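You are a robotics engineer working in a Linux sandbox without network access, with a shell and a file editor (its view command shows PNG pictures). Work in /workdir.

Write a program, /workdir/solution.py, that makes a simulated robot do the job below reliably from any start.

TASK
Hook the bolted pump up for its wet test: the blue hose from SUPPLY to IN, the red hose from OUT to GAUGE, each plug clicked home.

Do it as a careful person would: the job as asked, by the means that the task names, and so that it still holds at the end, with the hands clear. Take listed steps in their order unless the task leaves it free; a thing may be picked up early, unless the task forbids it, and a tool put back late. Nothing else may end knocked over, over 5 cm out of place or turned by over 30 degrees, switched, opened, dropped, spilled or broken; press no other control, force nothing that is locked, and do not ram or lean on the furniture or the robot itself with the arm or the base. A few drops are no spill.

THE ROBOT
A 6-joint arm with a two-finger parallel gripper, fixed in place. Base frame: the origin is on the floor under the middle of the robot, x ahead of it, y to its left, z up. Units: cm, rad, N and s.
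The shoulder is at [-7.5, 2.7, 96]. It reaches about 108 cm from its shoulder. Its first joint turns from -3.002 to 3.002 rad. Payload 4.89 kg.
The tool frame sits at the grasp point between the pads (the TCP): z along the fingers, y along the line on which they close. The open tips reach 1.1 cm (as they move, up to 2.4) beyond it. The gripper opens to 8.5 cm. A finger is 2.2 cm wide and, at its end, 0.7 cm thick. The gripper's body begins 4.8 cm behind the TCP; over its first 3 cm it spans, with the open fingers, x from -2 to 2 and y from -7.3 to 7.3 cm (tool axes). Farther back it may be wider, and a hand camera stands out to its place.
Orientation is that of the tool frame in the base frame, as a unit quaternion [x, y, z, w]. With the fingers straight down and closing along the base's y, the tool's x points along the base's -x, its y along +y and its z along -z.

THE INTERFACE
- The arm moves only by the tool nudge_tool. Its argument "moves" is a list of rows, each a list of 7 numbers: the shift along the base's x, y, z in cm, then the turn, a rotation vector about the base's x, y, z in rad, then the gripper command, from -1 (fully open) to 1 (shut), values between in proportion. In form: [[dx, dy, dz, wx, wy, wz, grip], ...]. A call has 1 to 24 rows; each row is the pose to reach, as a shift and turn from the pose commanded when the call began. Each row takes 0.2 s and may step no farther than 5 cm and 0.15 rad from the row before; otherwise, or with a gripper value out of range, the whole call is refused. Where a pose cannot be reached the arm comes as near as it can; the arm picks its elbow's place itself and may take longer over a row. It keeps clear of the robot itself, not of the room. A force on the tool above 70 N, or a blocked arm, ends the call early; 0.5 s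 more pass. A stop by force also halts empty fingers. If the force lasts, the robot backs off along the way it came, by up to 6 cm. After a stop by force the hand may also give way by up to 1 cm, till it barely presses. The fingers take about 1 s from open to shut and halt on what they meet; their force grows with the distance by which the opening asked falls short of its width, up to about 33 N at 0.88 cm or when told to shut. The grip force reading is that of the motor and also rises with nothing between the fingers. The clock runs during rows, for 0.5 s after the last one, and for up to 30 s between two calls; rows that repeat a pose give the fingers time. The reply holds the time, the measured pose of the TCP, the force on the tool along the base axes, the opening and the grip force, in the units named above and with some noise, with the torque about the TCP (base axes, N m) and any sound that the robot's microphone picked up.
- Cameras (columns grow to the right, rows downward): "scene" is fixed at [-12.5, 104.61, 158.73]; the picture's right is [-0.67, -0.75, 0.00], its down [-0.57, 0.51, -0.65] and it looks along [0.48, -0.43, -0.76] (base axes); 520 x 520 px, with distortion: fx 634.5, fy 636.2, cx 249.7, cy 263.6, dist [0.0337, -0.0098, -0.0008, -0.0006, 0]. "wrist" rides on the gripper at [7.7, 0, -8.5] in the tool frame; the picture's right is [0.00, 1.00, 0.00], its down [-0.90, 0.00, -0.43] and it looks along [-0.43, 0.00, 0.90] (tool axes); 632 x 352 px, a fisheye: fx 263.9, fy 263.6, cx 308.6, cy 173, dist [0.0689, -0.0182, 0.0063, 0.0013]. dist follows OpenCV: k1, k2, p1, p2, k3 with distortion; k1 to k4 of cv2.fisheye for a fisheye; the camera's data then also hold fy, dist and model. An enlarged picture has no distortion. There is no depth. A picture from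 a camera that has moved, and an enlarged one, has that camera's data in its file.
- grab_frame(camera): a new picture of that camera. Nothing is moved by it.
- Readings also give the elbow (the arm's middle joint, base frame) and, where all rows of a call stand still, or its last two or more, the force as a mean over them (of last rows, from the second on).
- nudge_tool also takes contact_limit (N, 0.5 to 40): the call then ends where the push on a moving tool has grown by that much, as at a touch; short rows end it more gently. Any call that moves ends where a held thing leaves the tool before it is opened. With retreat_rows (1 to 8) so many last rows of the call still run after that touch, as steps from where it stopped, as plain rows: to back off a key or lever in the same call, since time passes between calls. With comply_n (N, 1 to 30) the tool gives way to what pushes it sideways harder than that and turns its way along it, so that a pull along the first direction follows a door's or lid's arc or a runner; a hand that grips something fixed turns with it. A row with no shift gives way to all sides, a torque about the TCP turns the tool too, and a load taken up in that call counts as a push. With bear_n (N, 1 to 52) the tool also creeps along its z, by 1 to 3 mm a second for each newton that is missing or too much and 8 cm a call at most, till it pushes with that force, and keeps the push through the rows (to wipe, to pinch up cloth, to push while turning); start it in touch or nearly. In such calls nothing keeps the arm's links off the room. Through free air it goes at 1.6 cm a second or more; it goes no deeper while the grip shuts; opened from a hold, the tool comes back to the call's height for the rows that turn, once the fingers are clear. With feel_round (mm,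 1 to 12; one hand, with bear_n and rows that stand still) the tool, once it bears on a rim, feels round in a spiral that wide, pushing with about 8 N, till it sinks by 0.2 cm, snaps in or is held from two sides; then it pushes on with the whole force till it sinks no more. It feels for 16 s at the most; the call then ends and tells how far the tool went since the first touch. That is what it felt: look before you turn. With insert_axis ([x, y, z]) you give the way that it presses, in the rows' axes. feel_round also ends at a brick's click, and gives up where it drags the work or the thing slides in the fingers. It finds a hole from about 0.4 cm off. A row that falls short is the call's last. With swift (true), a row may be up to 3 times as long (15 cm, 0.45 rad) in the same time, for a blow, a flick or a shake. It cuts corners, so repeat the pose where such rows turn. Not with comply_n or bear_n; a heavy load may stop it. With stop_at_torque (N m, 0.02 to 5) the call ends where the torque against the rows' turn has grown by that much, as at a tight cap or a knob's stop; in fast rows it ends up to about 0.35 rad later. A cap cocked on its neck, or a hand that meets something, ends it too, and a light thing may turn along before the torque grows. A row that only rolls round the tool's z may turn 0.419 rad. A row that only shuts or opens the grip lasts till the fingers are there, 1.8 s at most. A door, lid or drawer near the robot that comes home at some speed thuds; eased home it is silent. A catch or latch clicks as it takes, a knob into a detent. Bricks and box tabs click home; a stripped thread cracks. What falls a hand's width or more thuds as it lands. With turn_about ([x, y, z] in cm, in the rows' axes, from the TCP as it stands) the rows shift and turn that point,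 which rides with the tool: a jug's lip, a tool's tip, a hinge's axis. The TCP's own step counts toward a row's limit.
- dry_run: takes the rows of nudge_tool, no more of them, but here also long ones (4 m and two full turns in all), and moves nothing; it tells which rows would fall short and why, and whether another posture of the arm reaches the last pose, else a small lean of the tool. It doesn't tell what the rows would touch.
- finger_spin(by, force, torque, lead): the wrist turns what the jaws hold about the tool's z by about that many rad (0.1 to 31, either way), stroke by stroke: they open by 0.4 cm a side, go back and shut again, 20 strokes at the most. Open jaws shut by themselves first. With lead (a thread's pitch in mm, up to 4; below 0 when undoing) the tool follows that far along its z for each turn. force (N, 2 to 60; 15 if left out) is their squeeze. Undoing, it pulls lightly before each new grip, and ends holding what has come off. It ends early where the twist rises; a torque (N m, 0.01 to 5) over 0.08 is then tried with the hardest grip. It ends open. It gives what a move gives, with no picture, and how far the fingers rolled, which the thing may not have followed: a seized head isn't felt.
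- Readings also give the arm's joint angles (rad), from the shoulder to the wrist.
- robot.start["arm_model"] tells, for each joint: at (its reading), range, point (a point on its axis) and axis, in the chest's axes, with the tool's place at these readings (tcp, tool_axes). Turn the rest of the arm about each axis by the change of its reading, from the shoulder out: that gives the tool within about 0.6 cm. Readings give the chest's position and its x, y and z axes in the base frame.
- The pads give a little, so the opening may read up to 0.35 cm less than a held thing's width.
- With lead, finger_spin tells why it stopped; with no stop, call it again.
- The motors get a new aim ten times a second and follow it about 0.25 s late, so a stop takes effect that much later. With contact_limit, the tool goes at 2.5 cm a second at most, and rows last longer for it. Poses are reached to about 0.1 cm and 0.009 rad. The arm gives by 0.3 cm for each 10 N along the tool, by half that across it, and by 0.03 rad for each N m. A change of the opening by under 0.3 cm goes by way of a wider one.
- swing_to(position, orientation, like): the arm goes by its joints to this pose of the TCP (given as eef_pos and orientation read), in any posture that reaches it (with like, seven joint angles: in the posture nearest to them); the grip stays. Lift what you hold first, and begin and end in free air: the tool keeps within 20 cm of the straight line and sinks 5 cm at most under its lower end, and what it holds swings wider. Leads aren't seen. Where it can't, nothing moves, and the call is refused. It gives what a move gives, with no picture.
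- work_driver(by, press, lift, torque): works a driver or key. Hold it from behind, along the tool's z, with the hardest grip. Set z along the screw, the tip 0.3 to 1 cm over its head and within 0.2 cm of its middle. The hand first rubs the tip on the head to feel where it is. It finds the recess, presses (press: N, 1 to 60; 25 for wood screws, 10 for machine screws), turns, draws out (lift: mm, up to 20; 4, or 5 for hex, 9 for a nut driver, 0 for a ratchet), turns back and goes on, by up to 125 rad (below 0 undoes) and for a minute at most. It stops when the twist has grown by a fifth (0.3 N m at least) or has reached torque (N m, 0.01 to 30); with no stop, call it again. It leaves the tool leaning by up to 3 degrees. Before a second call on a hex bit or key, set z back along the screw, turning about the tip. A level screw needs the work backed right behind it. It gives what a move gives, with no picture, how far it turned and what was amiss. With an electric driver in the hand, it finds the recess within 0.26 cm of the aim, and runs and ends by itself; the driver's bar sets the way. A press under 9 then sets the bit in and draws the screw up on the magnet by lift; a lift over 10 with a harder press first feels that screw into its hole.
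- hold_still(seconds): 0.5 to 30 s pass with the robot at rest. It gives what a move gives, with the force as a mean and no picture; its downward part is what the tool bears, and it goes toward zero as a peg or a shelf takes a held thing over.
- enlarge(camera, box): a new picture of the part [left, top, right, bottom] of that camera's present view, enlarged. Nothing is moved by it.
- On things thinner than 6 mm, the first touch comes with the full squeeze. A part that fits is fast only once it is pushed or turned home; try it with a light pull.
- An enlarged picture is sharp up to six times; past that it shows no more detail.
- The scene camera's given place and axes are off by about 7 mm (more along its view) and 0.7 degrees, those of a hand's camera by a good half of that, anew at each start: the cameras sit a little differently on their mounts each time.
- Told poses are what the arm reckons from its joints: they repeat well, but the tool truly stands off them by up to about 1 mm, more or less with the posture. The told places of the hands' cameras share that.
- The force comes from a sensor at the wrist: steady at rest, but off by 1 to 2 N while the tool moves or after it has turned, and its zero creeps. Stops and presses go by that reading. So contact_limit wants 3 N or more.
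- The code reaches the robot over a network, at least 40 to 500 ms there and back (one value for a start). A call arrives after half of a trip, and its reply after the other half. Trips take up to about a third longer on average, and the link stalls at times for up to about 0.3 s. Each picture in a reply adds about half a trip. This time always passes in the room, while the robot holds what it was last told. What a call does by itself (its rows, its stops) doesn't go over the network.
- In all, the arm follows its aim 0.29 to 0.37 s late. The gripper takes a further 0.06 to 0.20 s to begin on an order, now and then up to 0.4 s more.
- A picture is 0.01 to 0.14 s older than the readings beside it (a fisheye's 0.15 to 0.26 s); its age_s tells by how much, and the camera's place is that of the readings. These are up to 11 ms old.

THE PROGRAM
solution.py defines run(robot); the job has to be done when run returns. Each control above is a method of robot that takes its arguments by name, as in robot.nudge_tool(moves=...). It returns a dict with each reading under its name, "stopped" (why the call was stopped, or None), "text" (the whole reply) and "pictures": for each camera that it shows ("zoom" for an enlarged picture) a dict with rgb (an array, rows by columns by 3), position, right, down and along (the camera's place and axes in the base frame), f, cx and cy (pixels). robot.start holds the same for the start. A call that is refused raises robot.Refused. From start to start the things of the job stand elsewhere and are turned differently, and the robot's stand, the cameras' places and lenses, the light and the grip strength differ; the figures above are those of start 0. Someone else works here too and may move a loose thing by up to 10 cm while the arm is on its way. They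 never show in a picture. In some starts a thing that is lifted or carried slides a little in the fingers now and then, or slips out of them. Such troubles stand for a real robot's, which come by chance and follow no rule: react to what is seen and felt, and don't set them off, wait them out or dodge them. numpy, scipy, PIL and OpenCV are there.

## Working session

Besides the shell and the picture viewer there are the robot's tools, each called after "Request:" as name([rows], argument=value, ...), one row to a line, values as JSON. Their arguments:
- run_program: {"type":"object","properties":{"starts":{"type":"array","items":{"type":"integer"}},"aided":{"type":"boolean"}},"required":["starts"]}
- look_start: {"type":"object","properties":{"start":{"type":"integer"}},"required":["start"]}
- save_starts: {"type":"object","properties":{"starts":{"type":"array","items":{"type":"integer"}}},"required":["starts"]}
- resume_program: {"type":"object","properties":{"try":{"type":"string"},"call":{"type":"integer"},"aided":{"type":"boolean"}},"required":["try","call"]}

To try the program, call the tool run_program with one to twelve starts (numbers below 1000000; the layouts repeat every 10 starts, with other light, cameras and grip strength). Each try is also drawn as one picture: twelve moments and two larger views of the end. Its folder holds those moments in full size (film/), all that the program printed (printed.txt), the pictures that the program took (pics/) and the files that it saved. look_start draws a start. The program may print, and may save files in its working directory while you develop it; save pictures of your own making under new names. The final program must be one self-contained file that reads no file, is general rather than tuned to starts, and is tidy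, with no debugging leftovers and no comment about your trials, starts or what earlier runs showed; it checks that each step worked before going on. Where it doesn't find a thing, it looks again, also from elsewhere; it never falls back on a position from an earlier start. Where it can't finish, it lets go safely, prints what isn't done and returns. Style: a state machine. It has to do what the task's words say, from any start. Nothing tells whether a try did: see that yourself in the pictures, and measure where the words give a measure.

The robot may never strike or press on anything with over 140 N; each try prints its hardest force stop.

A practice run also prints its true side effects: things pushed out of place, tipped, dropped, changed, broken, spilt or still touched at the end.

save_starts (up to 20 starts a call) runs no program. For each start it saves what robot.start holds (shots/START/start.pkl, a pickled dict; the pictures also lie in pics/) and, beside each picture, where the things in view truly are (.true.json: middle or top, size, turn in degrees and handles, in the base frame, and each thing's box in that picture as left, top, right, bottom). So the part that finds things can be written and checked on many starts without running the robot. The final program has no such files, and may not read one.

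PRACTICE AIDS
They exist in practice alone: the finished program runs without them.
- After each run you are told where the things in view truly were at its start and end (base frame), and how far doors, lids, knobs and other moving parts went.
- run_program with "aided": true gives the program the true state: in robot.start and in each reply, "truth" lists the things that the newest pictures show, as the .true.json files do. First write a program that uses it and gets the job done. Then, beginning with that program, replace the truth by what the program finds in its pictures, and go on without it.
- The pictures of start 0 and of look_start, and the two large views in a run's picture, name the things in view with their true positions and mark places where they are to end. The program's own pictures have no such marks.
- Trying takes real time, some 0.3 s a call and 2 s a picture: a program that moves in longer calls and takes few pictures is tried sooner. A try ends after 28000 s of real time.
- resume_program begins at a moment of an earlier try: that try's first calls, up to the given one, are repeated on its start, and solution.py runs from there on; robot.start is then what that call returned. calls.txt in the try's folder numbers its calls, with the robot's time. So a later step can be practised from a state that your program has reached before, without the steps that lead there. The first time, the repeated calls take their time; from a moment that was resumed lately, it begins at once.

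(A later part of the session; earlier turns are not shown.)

```bash
cd /workdir && cat src/h_job.py
```

```text
# ---------------------------------------------------------------- the job as a state machine

class State(Enum):
    SURVEY = auto()         # find the row of sockets
    CALIBRATE = auto()      # measure the sockets and the camera's mounting
    FIND = auto()           # find the loose plugs of the next step's hose
    SWIVEL = auto()         # where the fingers can't get at a hose's second plug, swing it round by the first
    FETCH = auto()          # or bring the plugs into the open by the hose
    INSPECT = auto()        # look at a plug closely and plan the grip
    GRIP = auto()
    RELAY = auto()          # lay the hose down where the arm gets at it better
    CARRY = auto()
    ALIGN = auto()          # see how the plug sits in the fingers and set it over the bore
    ENTER = auto()          # ease the nose into the bore
    PUSH = auto()           # till it clicks
    TUG = auto()            # try the plug with a light pull
    RELEASE = auto()
    VERIFY = auto()         # look at all four plugs
    RECOVER = auto()        # after a setback: put down what is held and get clear
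    DONE = auto()
    FAILED = auto()


class Job:
    """Each state has a method of its name, which checks its own work and returns the next state."""

    def __init__(self, robot):
        self.robot = robot
        self.hand = Hand(robot)
        self.calibrated = False
        self.seated = set()             # sockets whose plug has clicked home and stood a pull
        self.visits = Counter()         # by step and state
        self.loose_ends = {}            # by colour, where a hose's second plug is expected
        self.hose_at = None             # the middle of what was last seen of the present hose
        self.plugs = []
        self.views = []                 # close pictures of the plug to grip
        self.plan = None
        self.held = None                # the plug's pose in tool axes
        self.trail = []                 # the corners of the way that the held plug has come
        self.misses = 0                 # tries to seat the plug with this grip that failed

    def run(self):
        state = State.SURVEY
        while state not in (State.DONE, State.FAILED):
            self.visits[self.step, state] += 1
            try:
                state = getattr(self, state.name.lower())()
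            except (Setback, self.robot.Refused) as trouble:
                print(f"{state.name}: {trouble}")
                state = State.RECOVER if self.count(State.RECOVER) < MOST_ROUNDS + 3 else State.FAILED
        for colour, name in STEPS:
            print(f"{colour} plug in {name}: {'clicked home' if name in self.seated else 'NOT DONE'}")

    @property
    def step(self):
        """The colour and socket of the first step that isn't done."""
        return next((step for step in STEPS if step[1] not in self.seated), None)

    @property
    def colour(self):
        return self.step[0]

    @property
    def socket(self):
        return self.hand.bench.sockets[self.step[1]]

    @property
    def anchor(self):
        """The pose of the present hose's seated plug, if it has one."""
        names = [name for colour, name in STEPS if colour == self.colour and name in self.seated]
        return seat_of(self.hand.bench.sockets[names[0]]) if names else None

    def count(self, state):
        """How often the present step has come to this state."""
        return self.visits[self.step, state]

    def height(self, tool):
        """How far above its seat the tool holds the plug."""
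        return absolute(self.held, tool)[0][2] - seat_of(self.socket)[0][2]

    def at_height(self, height):
        """The pose straight above or below the tool's aim that holds the plug this far above its seat."""
        return shifted(self.hand.aim, (height - self.height(self.hand.aim)) * UP)

    def in_bore(self, plug):
        offset = plug[0] - seat_of(self.socket)[0]
        return length(offset[:2]) < 0.6 and offset[2] < ENTERED and angle(plug[1][:, 2], -UP) < 0.35

    def check_hold(self):
        thing, least, most = ("plug", 1.4, 2.0) if self.held else ("hose", 0.3, 1.2)
        if not least < self.hand.width < most:
            raise Setback(f"the fingers hold no {thing}: they are {self.hand.width:.2f} cm apart")

    def survey(self):
        hand, scene = self.hand, self.robot.start["pictures"]["scene"]
        hand.bench = None
        z = USUAL_BENCH_HEIGHT + SOCKET_HEIGHT
        middle = View(scene).on_level([scene["cx"], scene["cy"]], z - 5) + 5 * UP
        sightings = []
        for ahead, left in SURVEY_SPOTS:
            target = middle + [ahead + 3 * self.count(State.RECOVER) % 10, left, 0]
            if hand.face(target, 0.3 * hand.bearing(target), 1.15, 34):
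                view = hand.picture(target, 30)
                sightings += [(view.position, ray) for ray in socket_rays(view, z)]
                row = socket_row(socket_candidates(sightings, z))
                if row:
                    hand.bench = Bench(row)
                    return State.CALIBRATE
        raise Setback("the sockets were not found")

    def calibrate(self):
        hand, rough = self.hand, self.hand.bench.sockets
        names, sightings = [name for _, name in STEPS], []
        for round_by, dip, distance, roll in ((-0.7, 0.9, 14, -0.3), (0.3, 1.1, 28, -1.3), (-0.2, 1.1, 19, 1.3)):
            names.reverse()
            for name in names:
                if hand.face(rough[name], hand.bearing(rough[name]) + round_by, dip, distance, roll):
                    view = hand.picture(rough[name], 3)
                    rim = rim_of(view, rough[name])
                    if rim is not None:
                        sightings.append((name, view, (rim - view.position) @ view.axes))
        counts = Counter(sighting[0] for sighting in sightings)
        if any(counts[name] < 2 for name in names):
            raise Setback("not every socket showed in two close pictures")
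        sockets, hand.mount_error = adjust(rough, sightings)
        for spare, neighbour in (("RETURN", "SUPPLY"), ("DRAIN", "GAUGE")):
            sockets[spare] = rough[spare] + sockets[neighbour] - rough[neighbour]
        hand.bench, self.calibrated = Bench(sockets), True
        return State.FIND

    def pictures(self, target, sides):
        """Wide pictures of the target from these sides (azimuth, dip), a little different in each round."""
        variation = 0.15 * (self.count(State.FIND) % 3 - 1)
        for azimuth, dip in sides:
            if self.hand.face(target, azimuth + variation, dip, 34):
                yield self.hand.picture(target, 22)

    def lookouts(self):
        """Places to search for the hose, likeliest first, each with the sides to look from."""
        hand, bench = self.hand, self.hand.bench
        if self.anchor:
            sides = ((0.8, 0.7), (-0.4, 0.7), (-1.3, 0.55), (1.4, 0.55), (0.2, 0.7), (-0.8, 0.3))
            yield self.loose_ends[self.colour][0], [(azimuth_of(bench.back) + by, dip) for by, dip in sides]
        between = np.mean([bench.sockets[name] for colour, name in STEPS if colour == self.colour], axis=0)
        for ahead, left in ((13, 0), (13, -18), (13, 18), (-4, 0), (-4, 18), (-4, -18), (13, -36), (13, 36)):
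            target = between - ahead * bench.back + left * bench.left - (SOCKET_HEIGHT - 1) * UP
            yield target, [(hand.bearing(target) + by, 1.05) for by in (0.3, -0.9, -0.3)]

    def look_for_plugs(self, target, sides):
        """Add the loose plugs that show round the target.  True once there are all of them."""
        bench, anchor, views = self.hand.bench, self.anchor, []
        for view in self.pictures(target, sides):
            views.append(view)
            for plug in find_plugs(views, self.colour, bench) if len(views) > 1 else []:
                if all(length(plug[0] - known[0]) > 1.7 for known in self.plugs + [anchor] if known):
                    self.plugs.append(plug)
                    self.hose_at = np.mean([tail_of(each) for each in self.plugs], axis=0)
                if len(self.plugs) == (1 if anchor else 2):
                    return True
        points = hose_points(views, self.colour, bench, target)
        points = points[points[:, 2] < bench.top + 15]
        if len(points) > 60:
            self.hose_at = points.mean(0)
        return False

    def find(self):
        if self.count(State.FIND) > MOST_ROUNDS:
            return State.FAILED
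        self.plugs, self.hose_at = [], None
        for target, sides in self.lookouts():
            if not self.look_for_plugs(target, sides) and self.hose_at is not None:
                back = azimuth_of(self.hand.bench.back)
                self.look_for_plugs(self.hose_at, [(back - 0.9, 0.9), (back, 1.4), (back + 0.9, 0.9)])
            if self.hose_at is not None:
                getting_nowhere = self.count(State.FIND) % 5 == 0 and not any(map(self.in_bore, self.plugs))
                return State.INSPECT if self.plugs and not getting_nowhere else self.way_out()
        raise Setback(f"the {self.colour} hose was not found")

    def way_out(self):
        """What to do about plugs that the fingers can't get at: two swivels, then a fetch, and so on."""
        swivels_left = 2 * (self.count(State.FETCH) + 1) - self.count(State.SWIVEL)
        return State.SWIVEL if self.anchor and swivels_left > 0 else State.FETCH

    def swivel(self):
        hand, bench, anchor = self.hand, self.hand.bench, self.anchor
        azimuth = azimuth_of(self.hose_at - anchor[0])
        loose_end = self.plugs[0] if self.plugs else standing_plug(bench, anchor[0], azimuth)
        hand.hoses[self.colour] = hose_balls(anchor, loose_end)[2:]
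        in_front = azimuth_of(-bench.back) + (0.1, -0.8, 0.6)[self.count(State.FETCH) % 3]
        stroke = plan_swivelling(hand, anchor, wrap(in_front - azimuth))
        if len(stroke) < 6:
            return State.FETCH
        self.stand_off(stroke[0])
        self.close_in(stroke[0])
        self.held = relative(anchor, hand.pose)
        self.check_hold()
        hand.follow(stroke[1:], contact_limit=15, stop_at_torque=0.5)
        azimuth += turn_between(stroke[0][1], hand.pose[1])[2]
        self.loose_ends[self.colour] = standing_plug(bench, anchor[0], azimuth)
        self.let_go()
        self.mind_the_arch()
        return State.FIND

    def fetch(self):
        hand, bench, anchor = self.hand, self.hand.bench, self.anchor
        sides = ((1.3, 0.9), (0.4, 0.7), (0.0, 1.6), (-0.4, 0.7), (-1.3, 0.9))
        views = list(self.pictures(self.hose_at, [(azimuth_of(bench.back) + by, dip) for by, dip in sides]))
        points = hose_points(views, self.colour, bench, self.hose_at)
        hand.hoses.pop(self.colour, None)
        plan = plan_fetching(hand, self.colour, points, anchor, self.socket, self.count(State.FETCH) - 1)
        if plan is None:
            raise Setback(f"the fingers can't get at the {self.colour} hose")
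        hand.hoses, grip, way = plan
        self.stand_off(grip)
        self.close_in(grip)
        self.check_hold()
        return self.lay_down(way)

    def choose_plan(self):
        hand, anchor = self.hand, self.anchor
        entered = [plug for plug in self.plugs if self.in_bore(plug)]
        if anchor:
            self.loose_ends[self.colour] = self.plugs[0]
            hand.hoses[self.colour] = hose_balls(anchor, self.plugs[0])[:-2]
        if entered:
            return plan_pressing(hand, entered[0])
        if anchor:
            return plan_second_plug(hand, self.colour, self.plugs[0], anchor, self.socket)
        return plan_first_plug(hand, self.colour, self.plugs, self.socket)

    def measure(self, views, guess):
        plug, shares = fit_plug(views, self.colour, guess, hidden=IN_A_SOCKET if self.in_bore(guess) else IN_THE_OPEN)
        if min(shares) < LEAST_OUTLINE:
            raise Setback("a close picture doesn't show the plug where it was seen before")
        return plug

    def inspect(self):
        hand, close_views = self.hand, {}
        while True:
            self.plan = self.choose_plan()
            if self.plan is None:
                return self.way_out()
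            chosen = int(np.argmin([length(plug[0] - self.plan.plug[0]) for plug in self.plugs]))
            if chosen in close_views:
                self.views = close_views[chosen]
                self.plugs.insert(0, self.plugs.pop(chosen))
                return State.GRIP if hand.way_to(backed_off(self.plan.grip, STAND_OFF)) else self.way_out()
            centre, axes = self.plugs[chosen]
            dip = 1.0 - 0.4 * abs(axes[2, 2])
            close_views[chosen] = [hand.picture(centre, 4) for round_by in (-1.2, 0.3)
                                   if hand.face(centre, hand.bearing(centre) + round_by, dip, 18)]
            if len(close_views[chosen]) < 2:
                raise Setback("the plug can't be seen from two sides")
            self.plugs[chosen] = self.measure(close_views[chosen], self.plugs[chosen])

    def stand_off(self, grip):
        self.hand.opening = GRIP_OPENING
        self.hand.travel(backed_off(grip, STAND_OFF))

    def close_in(self, grip):
        """From the stand-off to the grip pose, and shut the fingers."""
        hand = self.hand
        hand.follow(line(hand.aim, grip, 0.5), contact_limit=9)
        if length(hand.pose[0] - grip[0]) > 0.6:
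            raise Setback("the fingers met something on their way in")
        hand.set_opening(0)
        hand.hoses.pop(self.colour, None)
        self.trail = [hand.aim]

    def grip(self):
        hand, plan, seen = self.hand, self.plan, self.plugs[0]
        self.stand_off(plan.grip)
        plug = self.measure(self.views + [hand.picture(seen[0], 4)], seen)
        self.close_in(shifted(plan.grip, plug[0] - seen[0]))
        centre, axes = relative((plug[0], plan.plug[1]), hand.pose)
        self.held, self.misses = (centre * [1, 0, 1], axes), 0
        self.check_hold()
        if self.in_bore(plug):
            return State.PUSH
        return State.RELAY if plan.lay_at else State.CARRY

    def bring(self, corners):
        """Take what is held through these poses."""
        for corner in corners:
            self.hand.go(corner)
            self.trail.append(corner)
            self.check_hold()

    def put_down(self, pose):
        self.hand.follow(line(self.hand.aim, pose, 0.3), contact_limit=6)

    def lay_down(self, way):
        self.bring(way[:-1])
        self.put_down(way[-1])
        self.let_go()
        self.mind_the_arch()
        return State.FIND

    def mind_the_arch(self):
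        if self.anchor:
            self.hand.hoses[self.colour] = hose_balls(self.anchor, self.loose_ends[self.colour])

    def relay(self):
        return self.lay_down([shifted(self.hand.aim, 2 * UP), shifted(self.plan.lay_at, 2 * UP), self.plan.lay_at])

    def carry(self):
        hand = self.hand
        if self.anchor:
            self.bring(tethered_way(hand.bench, hand.aim, self.held, self.socket, self.plan.azimuth))
        else:
            self.bring(free_way(hand, hand.aim, self.held, self.socket, self.plan.azimuth))
        return State.ALIGN

    def look_in_hand(self, in_doubt):
        """Measure how the plug sits in the fingers."""
        hand = self.hand
        self.check_hold()
        expected = absolute(self.held, hand.pose)
        view = hand.picture(expected[0], 4.5)
        plug, share = fit_held_plug(view, self.colour, hand.pose, expected, hand.width, in_doubt)
        if share < 0.7 * LEAST_OUTLINE:
            raise Setback("the plug doesn't show clearly between the fingers")
        self.held = relative(plug, hand.pose)
        pad_corner = np.array([FINGER_HALF_WIDTH, 0, finger_reach(hand.width)])
        if (pad_corner - self.held[0]) @ self.held[1][:, 2] > HEX_HALF:
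            raise Setback("the plug has slid so that the fingers would meet the socket")

    def align(self):
        hand = self.hand
        hand.move(self.at_height(HOVER), 0.5, rest=1)
        for look in range(5):
            self.look_in_hand(in_doubt=self.misses and look == 0)
            centre, axes = absolute(self.held, hand.aim)
            tip = centre + NOSE_END * axes[:, 2] - self.socket
            if length(tip[:2]) < 0.1 + 0.04 * look and tip[2] < 0.9 and angle(axes[:, 2], -UP) < 0.06:
                return State.ENTER
            sides = [azimuth for azimuth, _ in seatings(hand, self.held, self.socket, hand.hoses)
                     if abs(azimuth - self.plan.azimuth) < 0.5]
            if not sides:
                raise Setback("the plug has tipped in the fingers so far that the hand can't stand it upright")
            azimuth = min(sides, key=lambda side: abs(side - self.plan.azimuth))
            hand.move(over_socket(self.held, self.socket, azimuth, ON_RIM + 0.6), 1.0, rest=2)
        raise Setback("the plug doesn't come to rest over the bore")

    def try_again(self, trouble):
        """The plug is still in the fingers but not home: set it over the bore anew."""
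        self.misses += 1
        if self.misses > 2:
            raise Setback(trouble)
        print(f"{trouble}; trying again")
        return State.ALIGN

    def enter(self):
        hand = self.hand
        hand.follow(line(hand.aim, self.at_height(0.5), 0.1), contact_limit=10)
        self.check_hold()
        if ENTERED < self.height(hand.pose) < ON_RIM + 0.4:
            hand.follow([hand.aim], bear_n=10, feel_round=5, insert_axis=[0, 0, -1])
            hand.aim = hand.pose
            self.check_hold()
        if self.height(hand.pose) > ENTERED:
            return self.try_again("the nose did not enter the bore")
        return State.PUSH

    def push(self):
        hand = self.hand
        for height in (-0.55, -0.8, -1.05, -1.3):       # the arm gives, so these ask for about 17 to 40 N
            hand.move(self.at_height(height), 0.15, rest=2)
            if any(sound in hand.reading.get("heard", "") for sound in CLICKS):
                break
        return State.TUG

    def tug(self):
        hand = self.hand
        home = self.height(hand.pose)
        hand.move(self.at_height(home), 0.3, rest=2)
        slack = hand.force[2]
        for lift in (0.3, 0.45, 0.6):
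            hand.move(self.at_height(home + lift), 0.15, rest=2)
            if slack - hand.force[2] > TEST_PULL and self.height(hand.pose) < home + 0.2:
                hand.move(self.at_height(home), 0.3, rest=1)
                return State.RELEASE
        return self.try_again("the plug gave way to a light pull")

    def let_go(self):
        """Open the fingers and draw them back the way they came."""
        hand = self.hand
        self.held, self.trail = None, []
        hand.set_opening(GRIP_OPENING)
        for away in (backed_off(hand.aim, STAND_OFF), backed_off(hand.aim, 2.5), shifted(hand.aim, 3 * UP)):
            if hand.can_follow([hand.aim, away]):
                hand.move(away, 1.2)
                return

    def release(self):
        hand, colour, socket, anchor = self.hand, self.colour, self.socket, self.anchor
        if anchor is None:
            self.loose_ends[colour] = standing_plug(hand.bench, socket, arch_azimuth(self.plan.azimuth, self.plan.side))
        hand.hoses[colour] = hose_balls(seat_of(socket), anchor or self.loose_ends[colour])
        self.seated.add(self.step[1])
        self.let_go()
        return State.FIND if self.step else State.VERIFY

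    def verify(self):
        hand, bench = self.hand, self.hand.bench
        for colour, name in STEPS[::-1]:
            seat = seat_of(bench.sockets[name])

            def upright(plug):
                return np.concatenate([(plug[0] - seat[0])[:2] / 0.05, plug[1][:2, 2] / 0.02])

            for round_by in (0.3, -0.2, 0.8):
                if hand.face(seat[0], azimuth_of(bench.back) + round_by, 0.4, 22):
                    plug, shares = fit_plug([hand.picture(seat[0], 4)], colour, seat, belief=upright, hidden=IN_A_SOCKET)
                    if shares[0] >= LEAST_OUTLINE and length(plug[0] - seat[0]) < 0.25:
                        break
            else:
                self.seated.discard(name)
                raise Setback(f"the {colour} plug doesn't show home in {name}")
        return State.DONE

    def recover(self):
        hand = self.hand
        if self.held and self.in_bore(absolute(self.held, hand.pose)):
            self.trail = []             # it may have clicked home, and pulling would force it out
        while self.trail and hand.width > 0.3:
            corner = self.trail.pop()
            if self.trail:
                hand.go(corner)
            else:
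                self.put_down(corner)
        self.let_go()
        if self.count(State.RECOVER) >= MOST_ROUNDS:
            return State.FAILED
        if self.step is None:
            return State.VERIFY
        self.mind_the_arch()
        return State.FIND if self.calibrated else State.SURVEY


def run(robot):
    Job(robot).run()
```

Request:
resume_program(try="043_start15", call=178, aided=true)

```text
start 15: the program ran to its end; ended at 635 s after 77 calls; force stops 0; side effects: none; picture: runs/044_start15/film.png
truly, at the start (base frame, cm): blue test hose middle [26.9, 49.2, 74.5]; blue hose plug middle [28.5, 60.7, 74.8], turned -20.0 degrees; blue hose plug middle [35.6, 56.9, 74.8], turned -17.0 degrees; red test hose middle [29.2, 88.7, 74.5]; red hose plug middle [26.2, 77.5, 74.8], turned 16.0 degrees; red hose plug middle [34.2, 78.3, 74.8], turned 16.0 degrees
truly, at the end (base frame, cm): blue test hose middle [46.0, 55.5, 95.7]; blue hose plug middle [46.0, 64.1, 85.9], turned -17.0 degrees; blue hose plug middle [46.0, 47.3, 85.9], turned -44.0 degrees; red test hose middle [42.8, 70.4, 90.8]; red hose plug middle [46.0, 77.9, 85.9], turned 158.0 degrees; red hose plug middle [39.4, 69.9, 76.5], turned 165.0 degrees; hook-up chart middle [78.9, 68.9, 87.3], turned -86.0 degrees
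[460.6] fetch ('red', 'OUT')
[534.2] relay ('red', 'OUT')
red plug in GAUGE: NOT DONE
```

```bash
cd /workdir && cat dev.py inj.py mkres.py film2.py t20.py ed.py
```

```text
# ---- development logging
import pickle, time
np.set_printoptions(precision=2,suppress=True,linewidth=200)
LOG=[]
def _keep(tag,views,*x):
    LOG.append((tag,[dict(v.__dict__,rgb=v.rgb.astype(np.uint8)) for v in views])+x)
_fit=fit_plug
_held=fit_held_plug
def fit_held_plug(view,colour,tool,expected,width,doubt):
    p,s=_held(view,colour,tool,expected,width,doubt);_keep('fit',[view],colour,expected,p,tool,width);h=relative(p,tool)
    print('    held#%d'%(len(LOG)-1),h[0],'lean %.1f'%np.degrees(angle(h[1][:,2],UP)),'share %.2f'%s,'w',width);return p,s
def fit_plug(views,colour,guess,**o):
    p,s=_fit(views,colour,guess,**o);_keep('fit',views,colour,guess,p,JOB.hand.pose)
    print('    fit#%d'%(len(LOG)-1),p[0],p[1][:,2],'d',p[0]-guess[0],'shares',np.array(s));return p,s
_find=find_plugs
def find_plugs(views,colour,bench):
    P=_find(views,colour,bench);_keep('find',views,colour,P)
    print('    find#%d'%(len(LOG)-1),len(views),*[f'{p[0]}{p[1][:,2]}' for p in P]);return P
_hp=hose_points
def hose_points(views,colour,bench,around):
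    P=_hp(views,colour,bench,around)
    if STATE[0]=='fetch': _keep('find',views,colour,[])
    print('    hose#%d'%(len(LOG)-1),len(views),len(P));return P
_pf=plan_fetching
_tp=thick_part
def thick_part(P):
    e=_tp(P);print('    ends',e);return e
def plan_fetching(hand,colour,points,*a):
    t=time.process_time();p=_pf(hand,colour,points,*a)
    print('    fetch plan',p and (p[1][0],p[1][1][:,2]),p and [w[0].round().tolist() for w in p[2]],'cpu %.1f'%(time.process_time()-t));return p
_follow=Hand.follow
def follow(self,poses,rest=1,**o):
    st=_follow(self,poses,rest,**o)
    if st or self.reading.get('heard') or STATE[0] in('enter','push','tug','swivel'):
        print('    follow',st and st.replace('stopped in ','')[:42],self.reading.get('heard'),'F',self.force,'w',self.width,'h %.2f'%JOB.height(self.pose) if JOB.held is not None and JOB.step else '')
    if st=='the arm fell short':
        print('    TEXT',self.reading['text'][:400].replace('\n',' | '),'\n    goal',poses[-1][0],self.model.joints(poses[-1]),'now',self.joints,'rows',len(poses))
    return st
Hand.follow=follow
_travel=Hand.travel
def travel(self,*a,**k):
    if self.opening==0: print('    travel by joints with the plug')
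    return _travel(self,*a,**k)
Hand.travel=travel
STATE=['']
def _wrap(name):
    f=getattr(Job,name)
    def g(self):
        STATE[0]=name;t=time.process_time()
        print('[%5.1f]'%self.hand.reading['time_s'],name,self.step)
        r=f(self);h=self.hand
        if name=='calibrate': print('    mount',h.mount_error[:3],np.degrees(h.mount_error[3:]),*[h.bench.sockets[n] for n in SOCKET_NAMES])
        if name=='inspect' and self.plan:
            p=self.plan;print('    plan cost %.2f lean %.0f'%(p.cost,np.degrees(angle(p.plug[1][:,2],p.grip[1][:,2]))),'tool',p.grip[1][:,2],'az',p.azimuth and round(np.degrees(p.azimuth)),p.side,p.lay_at and p.lay_at[0],'cpu %.1f'%(time.process_time()-t))
        if name in('grip',) and self.held is not None: print('    held',self.held[0],self.held[1][:,2],'w',h.width)
        return r
    setattr(Job,name,g)
for _s in State:
    if hasattr(Job,_s.name.lower()): _wrap(_s.name.lower())
def run(robot):
    global JOB
    JOB=Job(robot)
    import io,contextlib
    buf=io.StringIO()
    try:
        with contextlib.redirect_stdout(buf): JOB.run()
    finally:
        open('dev.txt','w').write(buf.getvalue());print('\n'.join(l[:95] for l in buf.getvalue().split('\n') if l and (l[0] not in ' [' or '] relay' in l or '] fetch' in l or '] swivel' in l or 'thud' in l or ' pop' in l) and not l.endswith('clicked home')))
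        pickle.dump((JOB.hand.bench and JOB.hand.bench.sockets,JOB.hand.mount_error,LOG),open('log.pkl','wb'))
# ---- development: drop each plug once at a random point of its way
_f2=Hand.follow
INJ={}
def follow(self,poses,rest=1,**o):
    if STATE[0] in('carry','align') and JOB.step and self.opening==0:
        if 'rng' not in INJ: INJ['rng']=np.random.default_rng(int(np.sum(self.lens['rgb'][::7,::7].astype(int)))+SEED)
        if JOB.step not in INJ: INJ[JOB.step]=int(INJ['rng'].integers(6,24 if JOB.anchor else 36))
        n=INJ[JOB.step];poses=list(poses)
        if 0<n<=len(poses):
            _f2(self,poses[:n],0,**o);INJ[JOB.step]=-1
            print('DROP',JOB.step[1],STATE[0],(absolute(JOB.held,self.pose)[0]-JOB.socket).round(0),absolute(JOB.held,self.pose)[1][2,2].round(1))
            self.opening=2.6;_f2(self,[self.aim],3);self.opening=0;_f2(self,[self.aim],3)
            return 'injected drop'
        if n>0: INJ[JOB.step]-=len(poses)
    return _f2(self,poses,rest,**o)
Hand.follow=follow
SEED=1
# python mkres.py RUN.START SEATED,SEATED [extra files]: solution.py that resumes at FIND
from show import *
import os
run=sys.argv[1];S,e,L=logof(run);s=int(run.split('.')[1]);st=pickle.load(open(f'shots/{s if s<20 else s%10}/start.pkl','rb'))
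seated=[x for x in sys.argv[2].split(',') if x and x!='-']
txt=''.join(open(f).read() for f in sorted(glob.glob('src/*.py'))+['dev.py']+sys.argv[3:])
txt=txt.replace('state = State.SURVEY','state = State.FIND')
txt+=f'''
_init=Job.__init__
def init(self,robot):
    st=dict(robot.hold_still(seconds=0.5));st['pictures']=robot.grab_frame(camera='wrist')['pictures'];st['pictures'].update(robot.grab_frame(camera='scene')['pictures'])
    st['arm_model']=robot.start.get('arm_model') or {json.loads(json.dumps(st['arm_model'],default=lambda a:np.asarray(a).tolist()))!r}
    robot.start=st;_init(self,robot);h=self.hand
    h.bench=Bench({{k:np.array(v) for k,v in { {k:v.tolist() for k,v in S.items()}!r}.items()}});h.mount_error=np.array({e.tolist()!r});h.opening=GRIP_OPENING
    self.calibrated=True;self.seated=set({seated!r});B=h.bench.sockets
    for c,a,b in(('blue','SUPPLY','IN'),('red','OUT','GAUGE')):
        if a in self.seated:
            self.loose_ends[c]=standing_plug(h.bench,B[a],2.2);h.hoses[c]=hose_balls(seat_of(B[a]),seat_of(B[b]) if b in self.seated else self.loose_ends[c])
Job.__init__=init
'''
open('solution.py','w').write(txt)
# ---- development: film the fetch from the scene camera
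FR=[]
def snap(self):
    sc=View(self.robot.start['pictures']['scene']);c=sc.project(JOB.socket+[-6,0,2]);r=sc.f*30/sc.depth(JOB.socket)
    H,W=sc.rgb.shape[:2];r=min(r,H/2,W/2);c=np.clip(c,r,[W-r,H-r])
    FR.append(cv2.resize(np.asarray(self.robot.enlarge(camera='scene',box=[int(x) for x in (*(c-r),*(c+r))])['pictures']['zoom']['rgb'],np.uint8)[:,:,::-1],(400,400),interpolation=cv2.INTER_AREA))
    F=FR+[FR[0]*0]*(-len(FR)%4)
    cv2.imwrite('carry.png',np.vstack([np.hstack(F[i:i+4]) for i in range(0,len(F),4)]))
_ch=Job.check_hold
def check_hold(self):
    if STATE[0]=='fetch' and len(FR)<12: snap(self.hand)
    _ch(self)
Job.check_hold=check_hold
_lg=Job.let_go
def let_go(self):
    _lg(self)
    if STATE[0]=='fetch' and len(FR)<12: snap(self.hand)
Job.let_go=let_go
_rel=Job.release
def release(self):
    _rel(self);return State.DONE
Job.release=release
MOST_ROUNDS=4
from t9 import *
import time
for s in range(10):
  for col,so in (('blue','SUPPLY'),('red','OUT')):
    h,B,P=setup(s,col);t=time.time();pl=plan_first_plug(h,col,P,B.sockets[so])
    print(s,col,round(pl.cost,2),pl.plug[0],'front' if pl.plug[0][0]<np.mean([p[0][0] for p in P]) else 'back',pl.azimuth and round(np.degrees(pl.azimuth)),pl.lay_at and pl.lay_at[0],'%.1fs'%(time.time()-t))
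def sub(f,a,b,n=1):
    f='/workdir/src/'+f+'.py';s=open(f).read()
    assert s.count(a)==n,(s.count(a),a)
    open(f,'w').write(s.replace(a,b))
def between(f,a,b,new):
    f='/workdir/src/'+f+'.py';s=open(f).read()
    assert s.count(a)==1,(s.count(a),a)
    i=s.index(a);j=s.index(b,i)
    open(f,'w').write(s[:i]+new+s[j:])
```

```bash
cd /workdir && cat runs/044_start15/dev.txt | cut -c1-220; python t20.py
```

```text
[452.4] find ('red', 'OUT')
    find#0 2 [38.25 86.08 74.75][ 0.16 -0.99  0.02] [41.02 86.24 74.75][-0.23 -0.97 -0.09]
[460.6] inspect ('red', 'OUT')
[460.6] fetch ('red', 'OUT')
    hose#1 4 745
    ends [38.66 86.2  75.16]
    fetch plan (array([36.05, 95.91, 76.94]), array([ 0.12,  0.44, -0.89])) [[36.0, 96.0, 79.0], [30.0, 95.0, 79.0], [30.0, 95.0, 77.0]] cpu 2.4
[504.8] find ('red', 'OUT')
    find#2 2 [41.19 86.36 74.75][ 0.24 -0.97  0.01] [32.74 85.51 74.75][ 0.23 -0.97 -0.  ]
[511.8] inspect ('red', 'OUT')
    fit#3 [32.77 85.51 74.78] [ 0.23 -0.97  0.  ] d [0.03 0.   0.03] shares [1.   0.98]
    plan cost 1.20 lean 90 tool [ 0.01 -0.   -1.  ] az None None [28.   65.59 76.66] cpu 4.4
[522.3] grip ('red', 'OUT')
    fit#4 [32.78 85.52 74.77] [ 0.24 -0.97  0.  ] d [ 0.01  0.01 -0.01] shares [1.   0.98 1.  ]
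    held [ 0.12 -0.    1.76] [ 1. -0. -0.] w 1.81
[534.2] relay ('red', 'OUT')
[545.8] find ('red', 'OUT')
    find#5 2 [41.77 84.29 74.75][ 1.   -0.04 -0.  ]
    find#6 3 [41.79 84.28 74.75][ 1.   -0.04  0.01]
    hose#6 3 752
    find#7 2 [41.76 84.29 74.75][ 1.   -0.03 -0.02] [28.07 65.59 74.75][ 0.37 -0.93 -0.06]
[566.3] inspect ('red', 'OUT')
    fit#8 [28.2  65.59 74.71] [ 0.38 -0.92 -0.  ] d [ 0.12 -0.   -0.04] shares [0.9  0.96]
    plan cost 7.93 lean 50 tool [ 0.13 -0.63 -0.77] az -25 -1.0 None cpu 14.1
[582.6] grip ('red', 'OUT')
    fit#9 [28.19 65.57 74.73] [ 0.38 -0.93  0.01] d [-0.   -0.02  0.02] shares [0.93 0.96 0.96]
    held [-0.19  0.    2.42] [ 0.77 -0.    0.64] w 1.85
[599.5] carry ('red', 'OUT')
[611.4] align ('red', 'OUT')
    held#10 [-0.08  0.01  2.49] lean 51.4 share 1.00 w 1.85
    held#11 [-0.08  0.01  2.49] lean 51.9 share 0.97 w 1.85
[616.7] enter ('red', 'OUT')
    follow None None F [-0.3  1.4  4.5] w 1.81 h 0.71
[623.1] push ('red', 'OUT')
    follow None snap F [-0.02 -2.44 11.39] w 1.81 h 0.06
[625.9] tug ('red', 'OUT')
    follow None None F [ 0.46 -0.13  0.8 ] w 1.81 h 0.06
    follow None None F [-0.04 -0.29 -7.7 ] w 1.81 h 0.06
    follow None None F [-2.5 -0.8 -6.6] w 1.81 h 0.06
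[630.8] release ('red', 'OUT')
blue plug in SUPPLY: clicked home
blue plug in IN: clicked home
red plug in OUT: clicked home
red plug in GAUGE: NOT DONE
0 blue 0.09 [22.99 57.6  74.8 ] front 60 None 1.2s
0 red 1.36 [23.36 77.2  74.8 ] front None [22.99 63.28 76.71] 6.8s
1 blue 0.23 [27.42 40.64 74.8 ] front 60 None 0.9s
1 red 0.4 [30.02 65.88 74.8 ] back 40 None 1.2s
2 blue 0.09 [30.77 47.31 74.8 ] front 60 None 1.1s
2 red 1.2 [28.97 80.99 74.8 ] front None [28.24 61.07 76.71] 1.3s
3 blue 0.09 [23.1  56.52 74.8 ] front 60 None 1.2s
3 red 1.23 [29.96 69.29 74.8 ] back 40 None 2.0s
4 blue 0.09 [26.9 43.4 74.8] front 60 None 1.0s
4 red 1.1 [31.52 66.4  74.8 ] back 40 None 1.0s
5 blue 0.09 [28.5  60.42 74.8 ] front 60 None 2.6s
5 red 1.2 [26.28 77.7  74.8 ] front None [27.99 63.78 76.71] 2.2s
6 blue 0.09 [31.52 57.7  74.8 ] front 60 None 1.7s
6 red 1.06 [36.52 79.28 74.8 ] front None [33.24 59.37 76.71] 2.0s
7 blue 0.09 [36.33 37.2  74.8 ] front 60 None 1.2s
7 red 1.07 [34.12 78.88 74.8 ] front None [33.24 58.97 76.71] 2.1s
8 blue 0.09 [41.42 38.6  74.8 ] front 60 None 1.3s
8 red 1.2 [41.   71.58 74.8 ] front None [38.45 57.66 76.71] 3.0s
9 blue 0.09 [26.9 46.2 74.8] front 60 None 1.8s
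9 red 1.07 [27.58 73.   74.8 ] front None [27.99 65.08 76.71] 3.5s
```

View /workdir/runs/044_start15/carry.png

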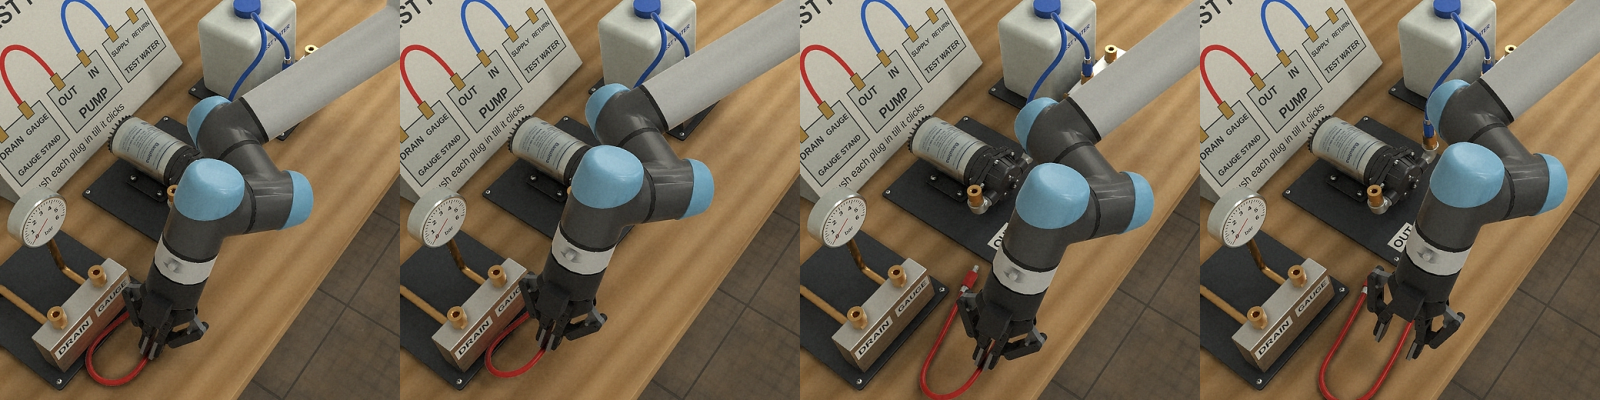

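```bash
cd /workdir && cat src/*.py dev.py > solution.py && python -c "import ast;ast.parse(open('solution.py').read())"
```

```text
(no output)
```

Request:
run_program(starts=[10,11,12,13,14,15,16,17,18,19], aided=true)

```text
start 10: the program ran to its end; ended at 383 s after 176 calls; force stops 0; side effects: none; picture: runs/045_start10/film.png
truly, at the start (base frame, cm): blue test hose middle [26.5, 46.8, 74.5]; blue hose plug middle [23.0, 57.8, 74.8], turned 7.0 degrees; blue hose plug middle [31.0, 57.5, 74.8], turned 8.0 degrees; red test hose middle [25.3, 88.4, 74.5]; red hose plug middle [23.4, 77.0, 74.8], turned 21.0 degrees; red hose plug middle [31.3, 78.5, 74.8], turned 21.0 degrees; piston middle [37.0, 12.4, 74.8], turned -90.0 degrees; piston middle [37.0, 7.7, 74.8], turned -90.0 degrees; valve plate middle [48.7, 5.0, 74.7], turned -90.0 degrees; wobble plate middle [28.0, 6.0, 74.6], turned -90.0 degrees; drive housing middle [38.7, -7.0, 75.2], turned -90.0 degrees; diaphragm middle [49.7, -7.0, 74.5], turned -90.0 degrees
truly, at the end (base frame, cm): blue test hose middle [41.6, 55.8, 96.3]; blue hose plug middle [41.0, 47.3, 85.9], turned 58.0 degrees; blue hose plug middle [41.0, 64.1, 86.0], turned 4.0 degrees; red test hose middle [41.4, 86.3, 96.3]; red hose plug middle [41.0, 94.7, 85.9], turned -174.0 degrees; red hose plug middle [41.0, 77.9, 85.9], turned -137.0 degrees; piston middle [37.0, 7.7, 74.8], turned -90.0 degrees
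[222.3] relay ('red', 'OUT')

start 11: the program ran to its end; ended at 359 s after 164 calls; force stops 0; side effects: none; picture: runs/045_start11/film.png
truly, at the start (base frame, cm): blue test hose middle [34.0, 33.1, 74.5]; blue hose plug middle [27.3, 40.8, 74.8], turned 48.0 degrees; blue hose plug middle [33.8, 45.5, 74.8], turned 50.0 degrees; red test hose middle [22.1, 74.0, 74.5]; red hose plug middle [22.8, 62.5, 74.8], turned 34.0 degrees; red hose plug middle [30.1, 65.7, 74.8], turned 34.0 degrees; piston middle [37.0, 2.4, 74.8], turned -90.0 degrees; piston middle [37.0, -2.3, 74.8], turned -90.0 degrees
truly, at the end (base frame, cm): blue test hose middle [42.3, 44.4, 95.8]; blue hose plug middle [41.0, 37.3, 85.9], turned 59.0 degrees; blue hose plug middle [40.9, 54.1, 85.9], turned -36.0 degrees; red test hose middle [41.5, 76.4, 96.3]; red hose plug middle [41.0, 84.7, 85.9], turned 179.0 degrees; red hose plug middle [41.0, 67.9, 85.9], turned -140.0 degrees
CARRY: no clear way leads there

start 12: the program ran to its end; ended at 377 s after 171 calls; force stops 0; side effects: none; picture: runs/045_start12/film.png
truly, at the start (base frame, cm): blue test hose middle [37.9, 38.7, 74.5]; blue hose plug middle [30.7, 47.5, 74.8], turned 37.0 degrees; blue hose plug middle [38.1, 50.5, 74.8], turned 38.0 degrees; red test hose middle [36.6, 89.4, 74.5]; red hose plug middle [28.8, 80.8, 74.8], turned -12.0 degrees; red hose plug middle [36.3, 77.8, 74.8], turned -12.0 degrees
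truly, at the end (base frame, cm): blue test hose middle [46.8, 50.5, 96.3]; blue hose plug middle [46.0, 42.3, 85.9], turned 59.0 degrees; blue hose plug middle [46.0, 59.1, 86.0], turned -15.0 degrees; red test hose middle [46.3, 81.3, 96.3]; red hose plug middle [45.9, 89.7, 85.9], turned -174.0 degrees; red hose plug middle [46.0, 72.9, 85.9], turned -139.0 degrees
[208.2] relay ('red', 'OUT')

start 13: the program ran to its end; ended at 386 s after 156 calls; force stops 0; side effects: none; picture: runs/045_start13/film.png
truly, at the start (base frame, cm): blue test hose middle [31.6, 48.9, 74.5]; blue hose plug middle [23.0, 56.7, 74.8], turned 37.0 degrees; blue hose plug middle [30.1, 60.4, 74.8], turned 38.0 degrees; red test hose middle [29.5, 80.7, 74.5]; red hose plug middle [22.3, 71.6, 74.8], turned -8.0 degrees; red hose plug middle [29.9, 69.1, 74.8], turned -8.0 degrees
truly, at the end (base frame, cm): blue test hose middle [41.6, 50.9, 96.3]; blue hose plug middle [41.0, 42.3, 85.9], turned 56.0 degrees; blue hose plug middle [41.0, 59.1, 86.0], turned -2.0 degrees; red test hose middle [41.5, 81.4, 96.3]; red hose plug middle [41.0, 89.7, 85.9], turned 176.0 degrees; red hose plug middle [41.0, 72.9, 85.9], turned -150.0 degrees

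start 14: the program ran to its end; ended at 384 s after 179 calls; force stops 0; side effects: none; picture: runs/045_start14/film.png
truly, at the start (base frame, cm): blue test hose middle [31.1, 32.8, 74.5]; blue hose plug middle [26.9, 43.6, 74.8], turned 11.0 degrees; blue hose plug middle [34.9, 43.8, 74.8], turned 12.0 degrees; red test hose middle [28.7, 77.5, 74.5]; red hose plug middle [23.6, 67.1, 74.8], turned 4.0 degrees; red hose plug middle [31.5, 66.2, 74.8], turned 4.0 degrees; hook-up chart middle [73.9, 66.2, 87.3], turned -92.0 degrees
truly, at the end (base frame, cm): blue test hose middle [41.5, 45.9, 96.3]; blue hose plug middle [41.0, 37.3, 85.9], turned 59.0 degrees; blue hose plug middle [41.0, 54.1, 85.9], turned -6.0 degrees; red test hose middle [41.4, 76.5, 96.3]; red hose plug middle [41.0, 84.7, 85.9], turned -177.0 degrees; red hose plug middle [41.0, 67.9, 86.0], turned -139.0 degrees
CARRY: the fingers hold no plug: they are 0.65 cm apart

start 15: the program ran to its end; ended at 411 s after 178 calls; force stops 0; side effects: none; picture: runs/045_start15/film.png
truly, at the start (base frame, cm): blue test hose middle [26.9, 49.2, 74.5]; blue hose plug middle [28.5, 60.7, 74.8], turned -20.0 degrees; blue hose plug middle [35.6, 56.9, 74.8], turned -17.0 degrees; red test hose middle [29.2, 88.7, 74.5]; red hose plug middle [26.2, 77.5, 74.8], turned 16.0 degrees; red hose plug middle [34.2, 78.3, 74.8], turned 16.0 degrees
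truly, at the end (base frame, cm): blue test hose middle [46.6, 55.9, 96.3]; blue hose plug middle [46.0, 47.3, 85.9], turned 54.0 degrees; blue hose plug middle [46.0, 64.2, 85.9], turned -11.0 degrees; red test hose middle [46.4, 86.4, 96.3]; red hose plug middle [45.9, 94.7, 85.9], turned -171.0 degrees; red hose plug middle [46.0, 77.9, 85.9], turned -140.0 degrees; wobble plate middle [33.0, 6.0, 74.6], turned -90.0 degrees
[232.4] relay ('red', 'OUT')

start 16: the program ran to its end; ended at 357 s after 173 calls; force stops 0; side effects: none; picture: runs/045_start16/film.png
truly, at the start (base frame, cm): blue test hose middle [37.1, 47.8, 74.5]; blue hose plug middle [31.5, 57.9, 74.8], turned 19.0 degrees; blue hose plug middle [39.4, 59.2, 74.8], turned 20.0 degrees; red test hose middle [36.2, 90.7, 74.5]; red hose plug middle [36.6, 79.1, 74.8], turned 32.0 degrees; red hose plug middle [44.0, 82.1, 74.8], turned 32.0 degrees
truly, at the end (base frame, cm): blue test hose middle [51.6, 45.9, 96.3]; blue hose plug middle [51.0, 37.3, 85.9], turned 54.0 degrees; blue hose plug middle [51.0, 54.1, 86.0], turned -1.0 degrees; red test hose middle [51.6, 76.5, 96.3]; red hose plug middle [51.0, 84.7, 85.9], turned -179.0 degrees; red hose plug middle [51.0, 67.9, 86.0], turned -136.0 degrees
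[210.5] relay ('red', 'OUT')

start 17: the program ran to its end; ended at 342 s after 166 calls; force stops 0; side effects: none; picture: runs/045_start17/film.png
truly, at the start (base frame, cm): blue test hose middle [42.1, 27.8, 74.5]; blue hose plug middle [36.3, 37.4, 74.8], turned 11.0 degrees; blue hose plug middle [44.0, 39.6, 74.8], turned 26.0 degrees; red test hose middle [33.6, 90.3, 74.5]; red hose plug middle [34.2, 78.7, 74.8], turned 33.0 degrees; red hose plug middle [41.6, 81.9, 74.8], turned 34.0 degrees
truly, at the end (base frame, cm): blue test hose middle [51.5, 45.7, 96.3]; blue hose plug middle [51.0, 37.3, 85.9], turned 58.0 degrees; blue hose plug middle [51.0, 54.1, 86.0], turned -16.0 degrees; red test hose middle [51.5, 76.4, 96.3]; red hose plug middle [51.0, 84.7, 85.9], turned 171.0 degrees; red hose plug middle [51.0, 67.9, 86.0], turned -135.0 degrees; piston middle [47.0, -2.3, 74.8], turned -90.0 degrees
[195.5] relay ('red', 'OUT')

start 18: the program ran to its end; ended at 451 s after 206 calls; force stops 0; side effects: none; picture: runs/045_start18/film.png
truly, at the start (base frame, cm): blue test hose middle [46.6, 28.4, 74.5]; blue hose plug middle [41.4, 38.8, 74.8], turned 16.0 degrees; blue hose plug middle [49.4, 39.7, 74.8], turned 17.0 degrees; red test hose middle [39.2, 82.9, 74.5]; red hose plug middle [41.1, 71.4, 74.8], turned 40.0 degrees; red hose plug middle [48.1, 75.4, 74.8], turned 40.0 degrees
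truly, at the end (base frame, cm): blue test hose middle [57.4, 47.2, 95.7]; blue hose plug middle [56.0, 37.3, 85.9], turned 53.0 degrees; blue hose plug middle [56.0, 54.1, 86.0], turned 5.0 degrees; red test hose middle [56.0, 76.3, 96.3]; red hose plug middle [56.0, 84.7, 85.9], turned 151.0 degrees; red hose plug middle [56.0, 67.9, 85.9], turned -129.0 degrees
CARRY: the fingers hold no plug: they are 0.61 cm apart
[254.8] relay ('red', 'OUT')
CARRY: the fingers hold no plug: they are 0.36 cm apart

start 19: the program ran to its end; ended at 348 s after 171 calls; force stops 0; side effects: none; picture: runs/045_start19/film.png
truly, at the start (base frame, cm): blue test hose middle [31.0, 35.6, 74.5]; blue hose plug middle [26.9, 46.4, 74.8], turned 10.0 degrees; blue hose plug middle [34.9, 46.5, 74.8], turned 11.0 degrees; red test hose middle [30.6, 84.0, 74.5]; red hose plug middle [27.6, 72.8, 74.8], turned 15.0 degrees; red hose plug middle [35.5, 73.5, 74.8], turned 16.0 degrees; piston middle [42.0, 2.4, 74.8], turned -90.0 degrees; valve plate middle [53.7, -5.0, 74.7], turned -90.0 degrees; piston middle [42.0, -2.3, 74.8], turned -90.0 degrees
truly, at the end (base frame, cm): blue test hose middle [46.6, 45.9, 96.3]; blue hose plug middle [46.0, 37.3, 85.9], turned 59.0 degrees; blue hose plug middle [46.0, 54.1, 86.0], turned 2.0 degrees; red test hose middle [46.5, 76.4, 96.3]; red hose plug middle [46.0, 84.7, 85.9], turned 175.0 degrees; red hose plug middle [46.0, 67.9, 85.9], turned -135.0 degrees; piston middle [42.0, 2.4, 74.8], turned -90.0 degrees; piston middle [42.0, -2.3, 74.8], turned -90.0 degrees; wobble plate middle [33.0, -4.0, 74.6], turned -90.0 degrees
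[201.3] relay ('red', 'OUT')
```

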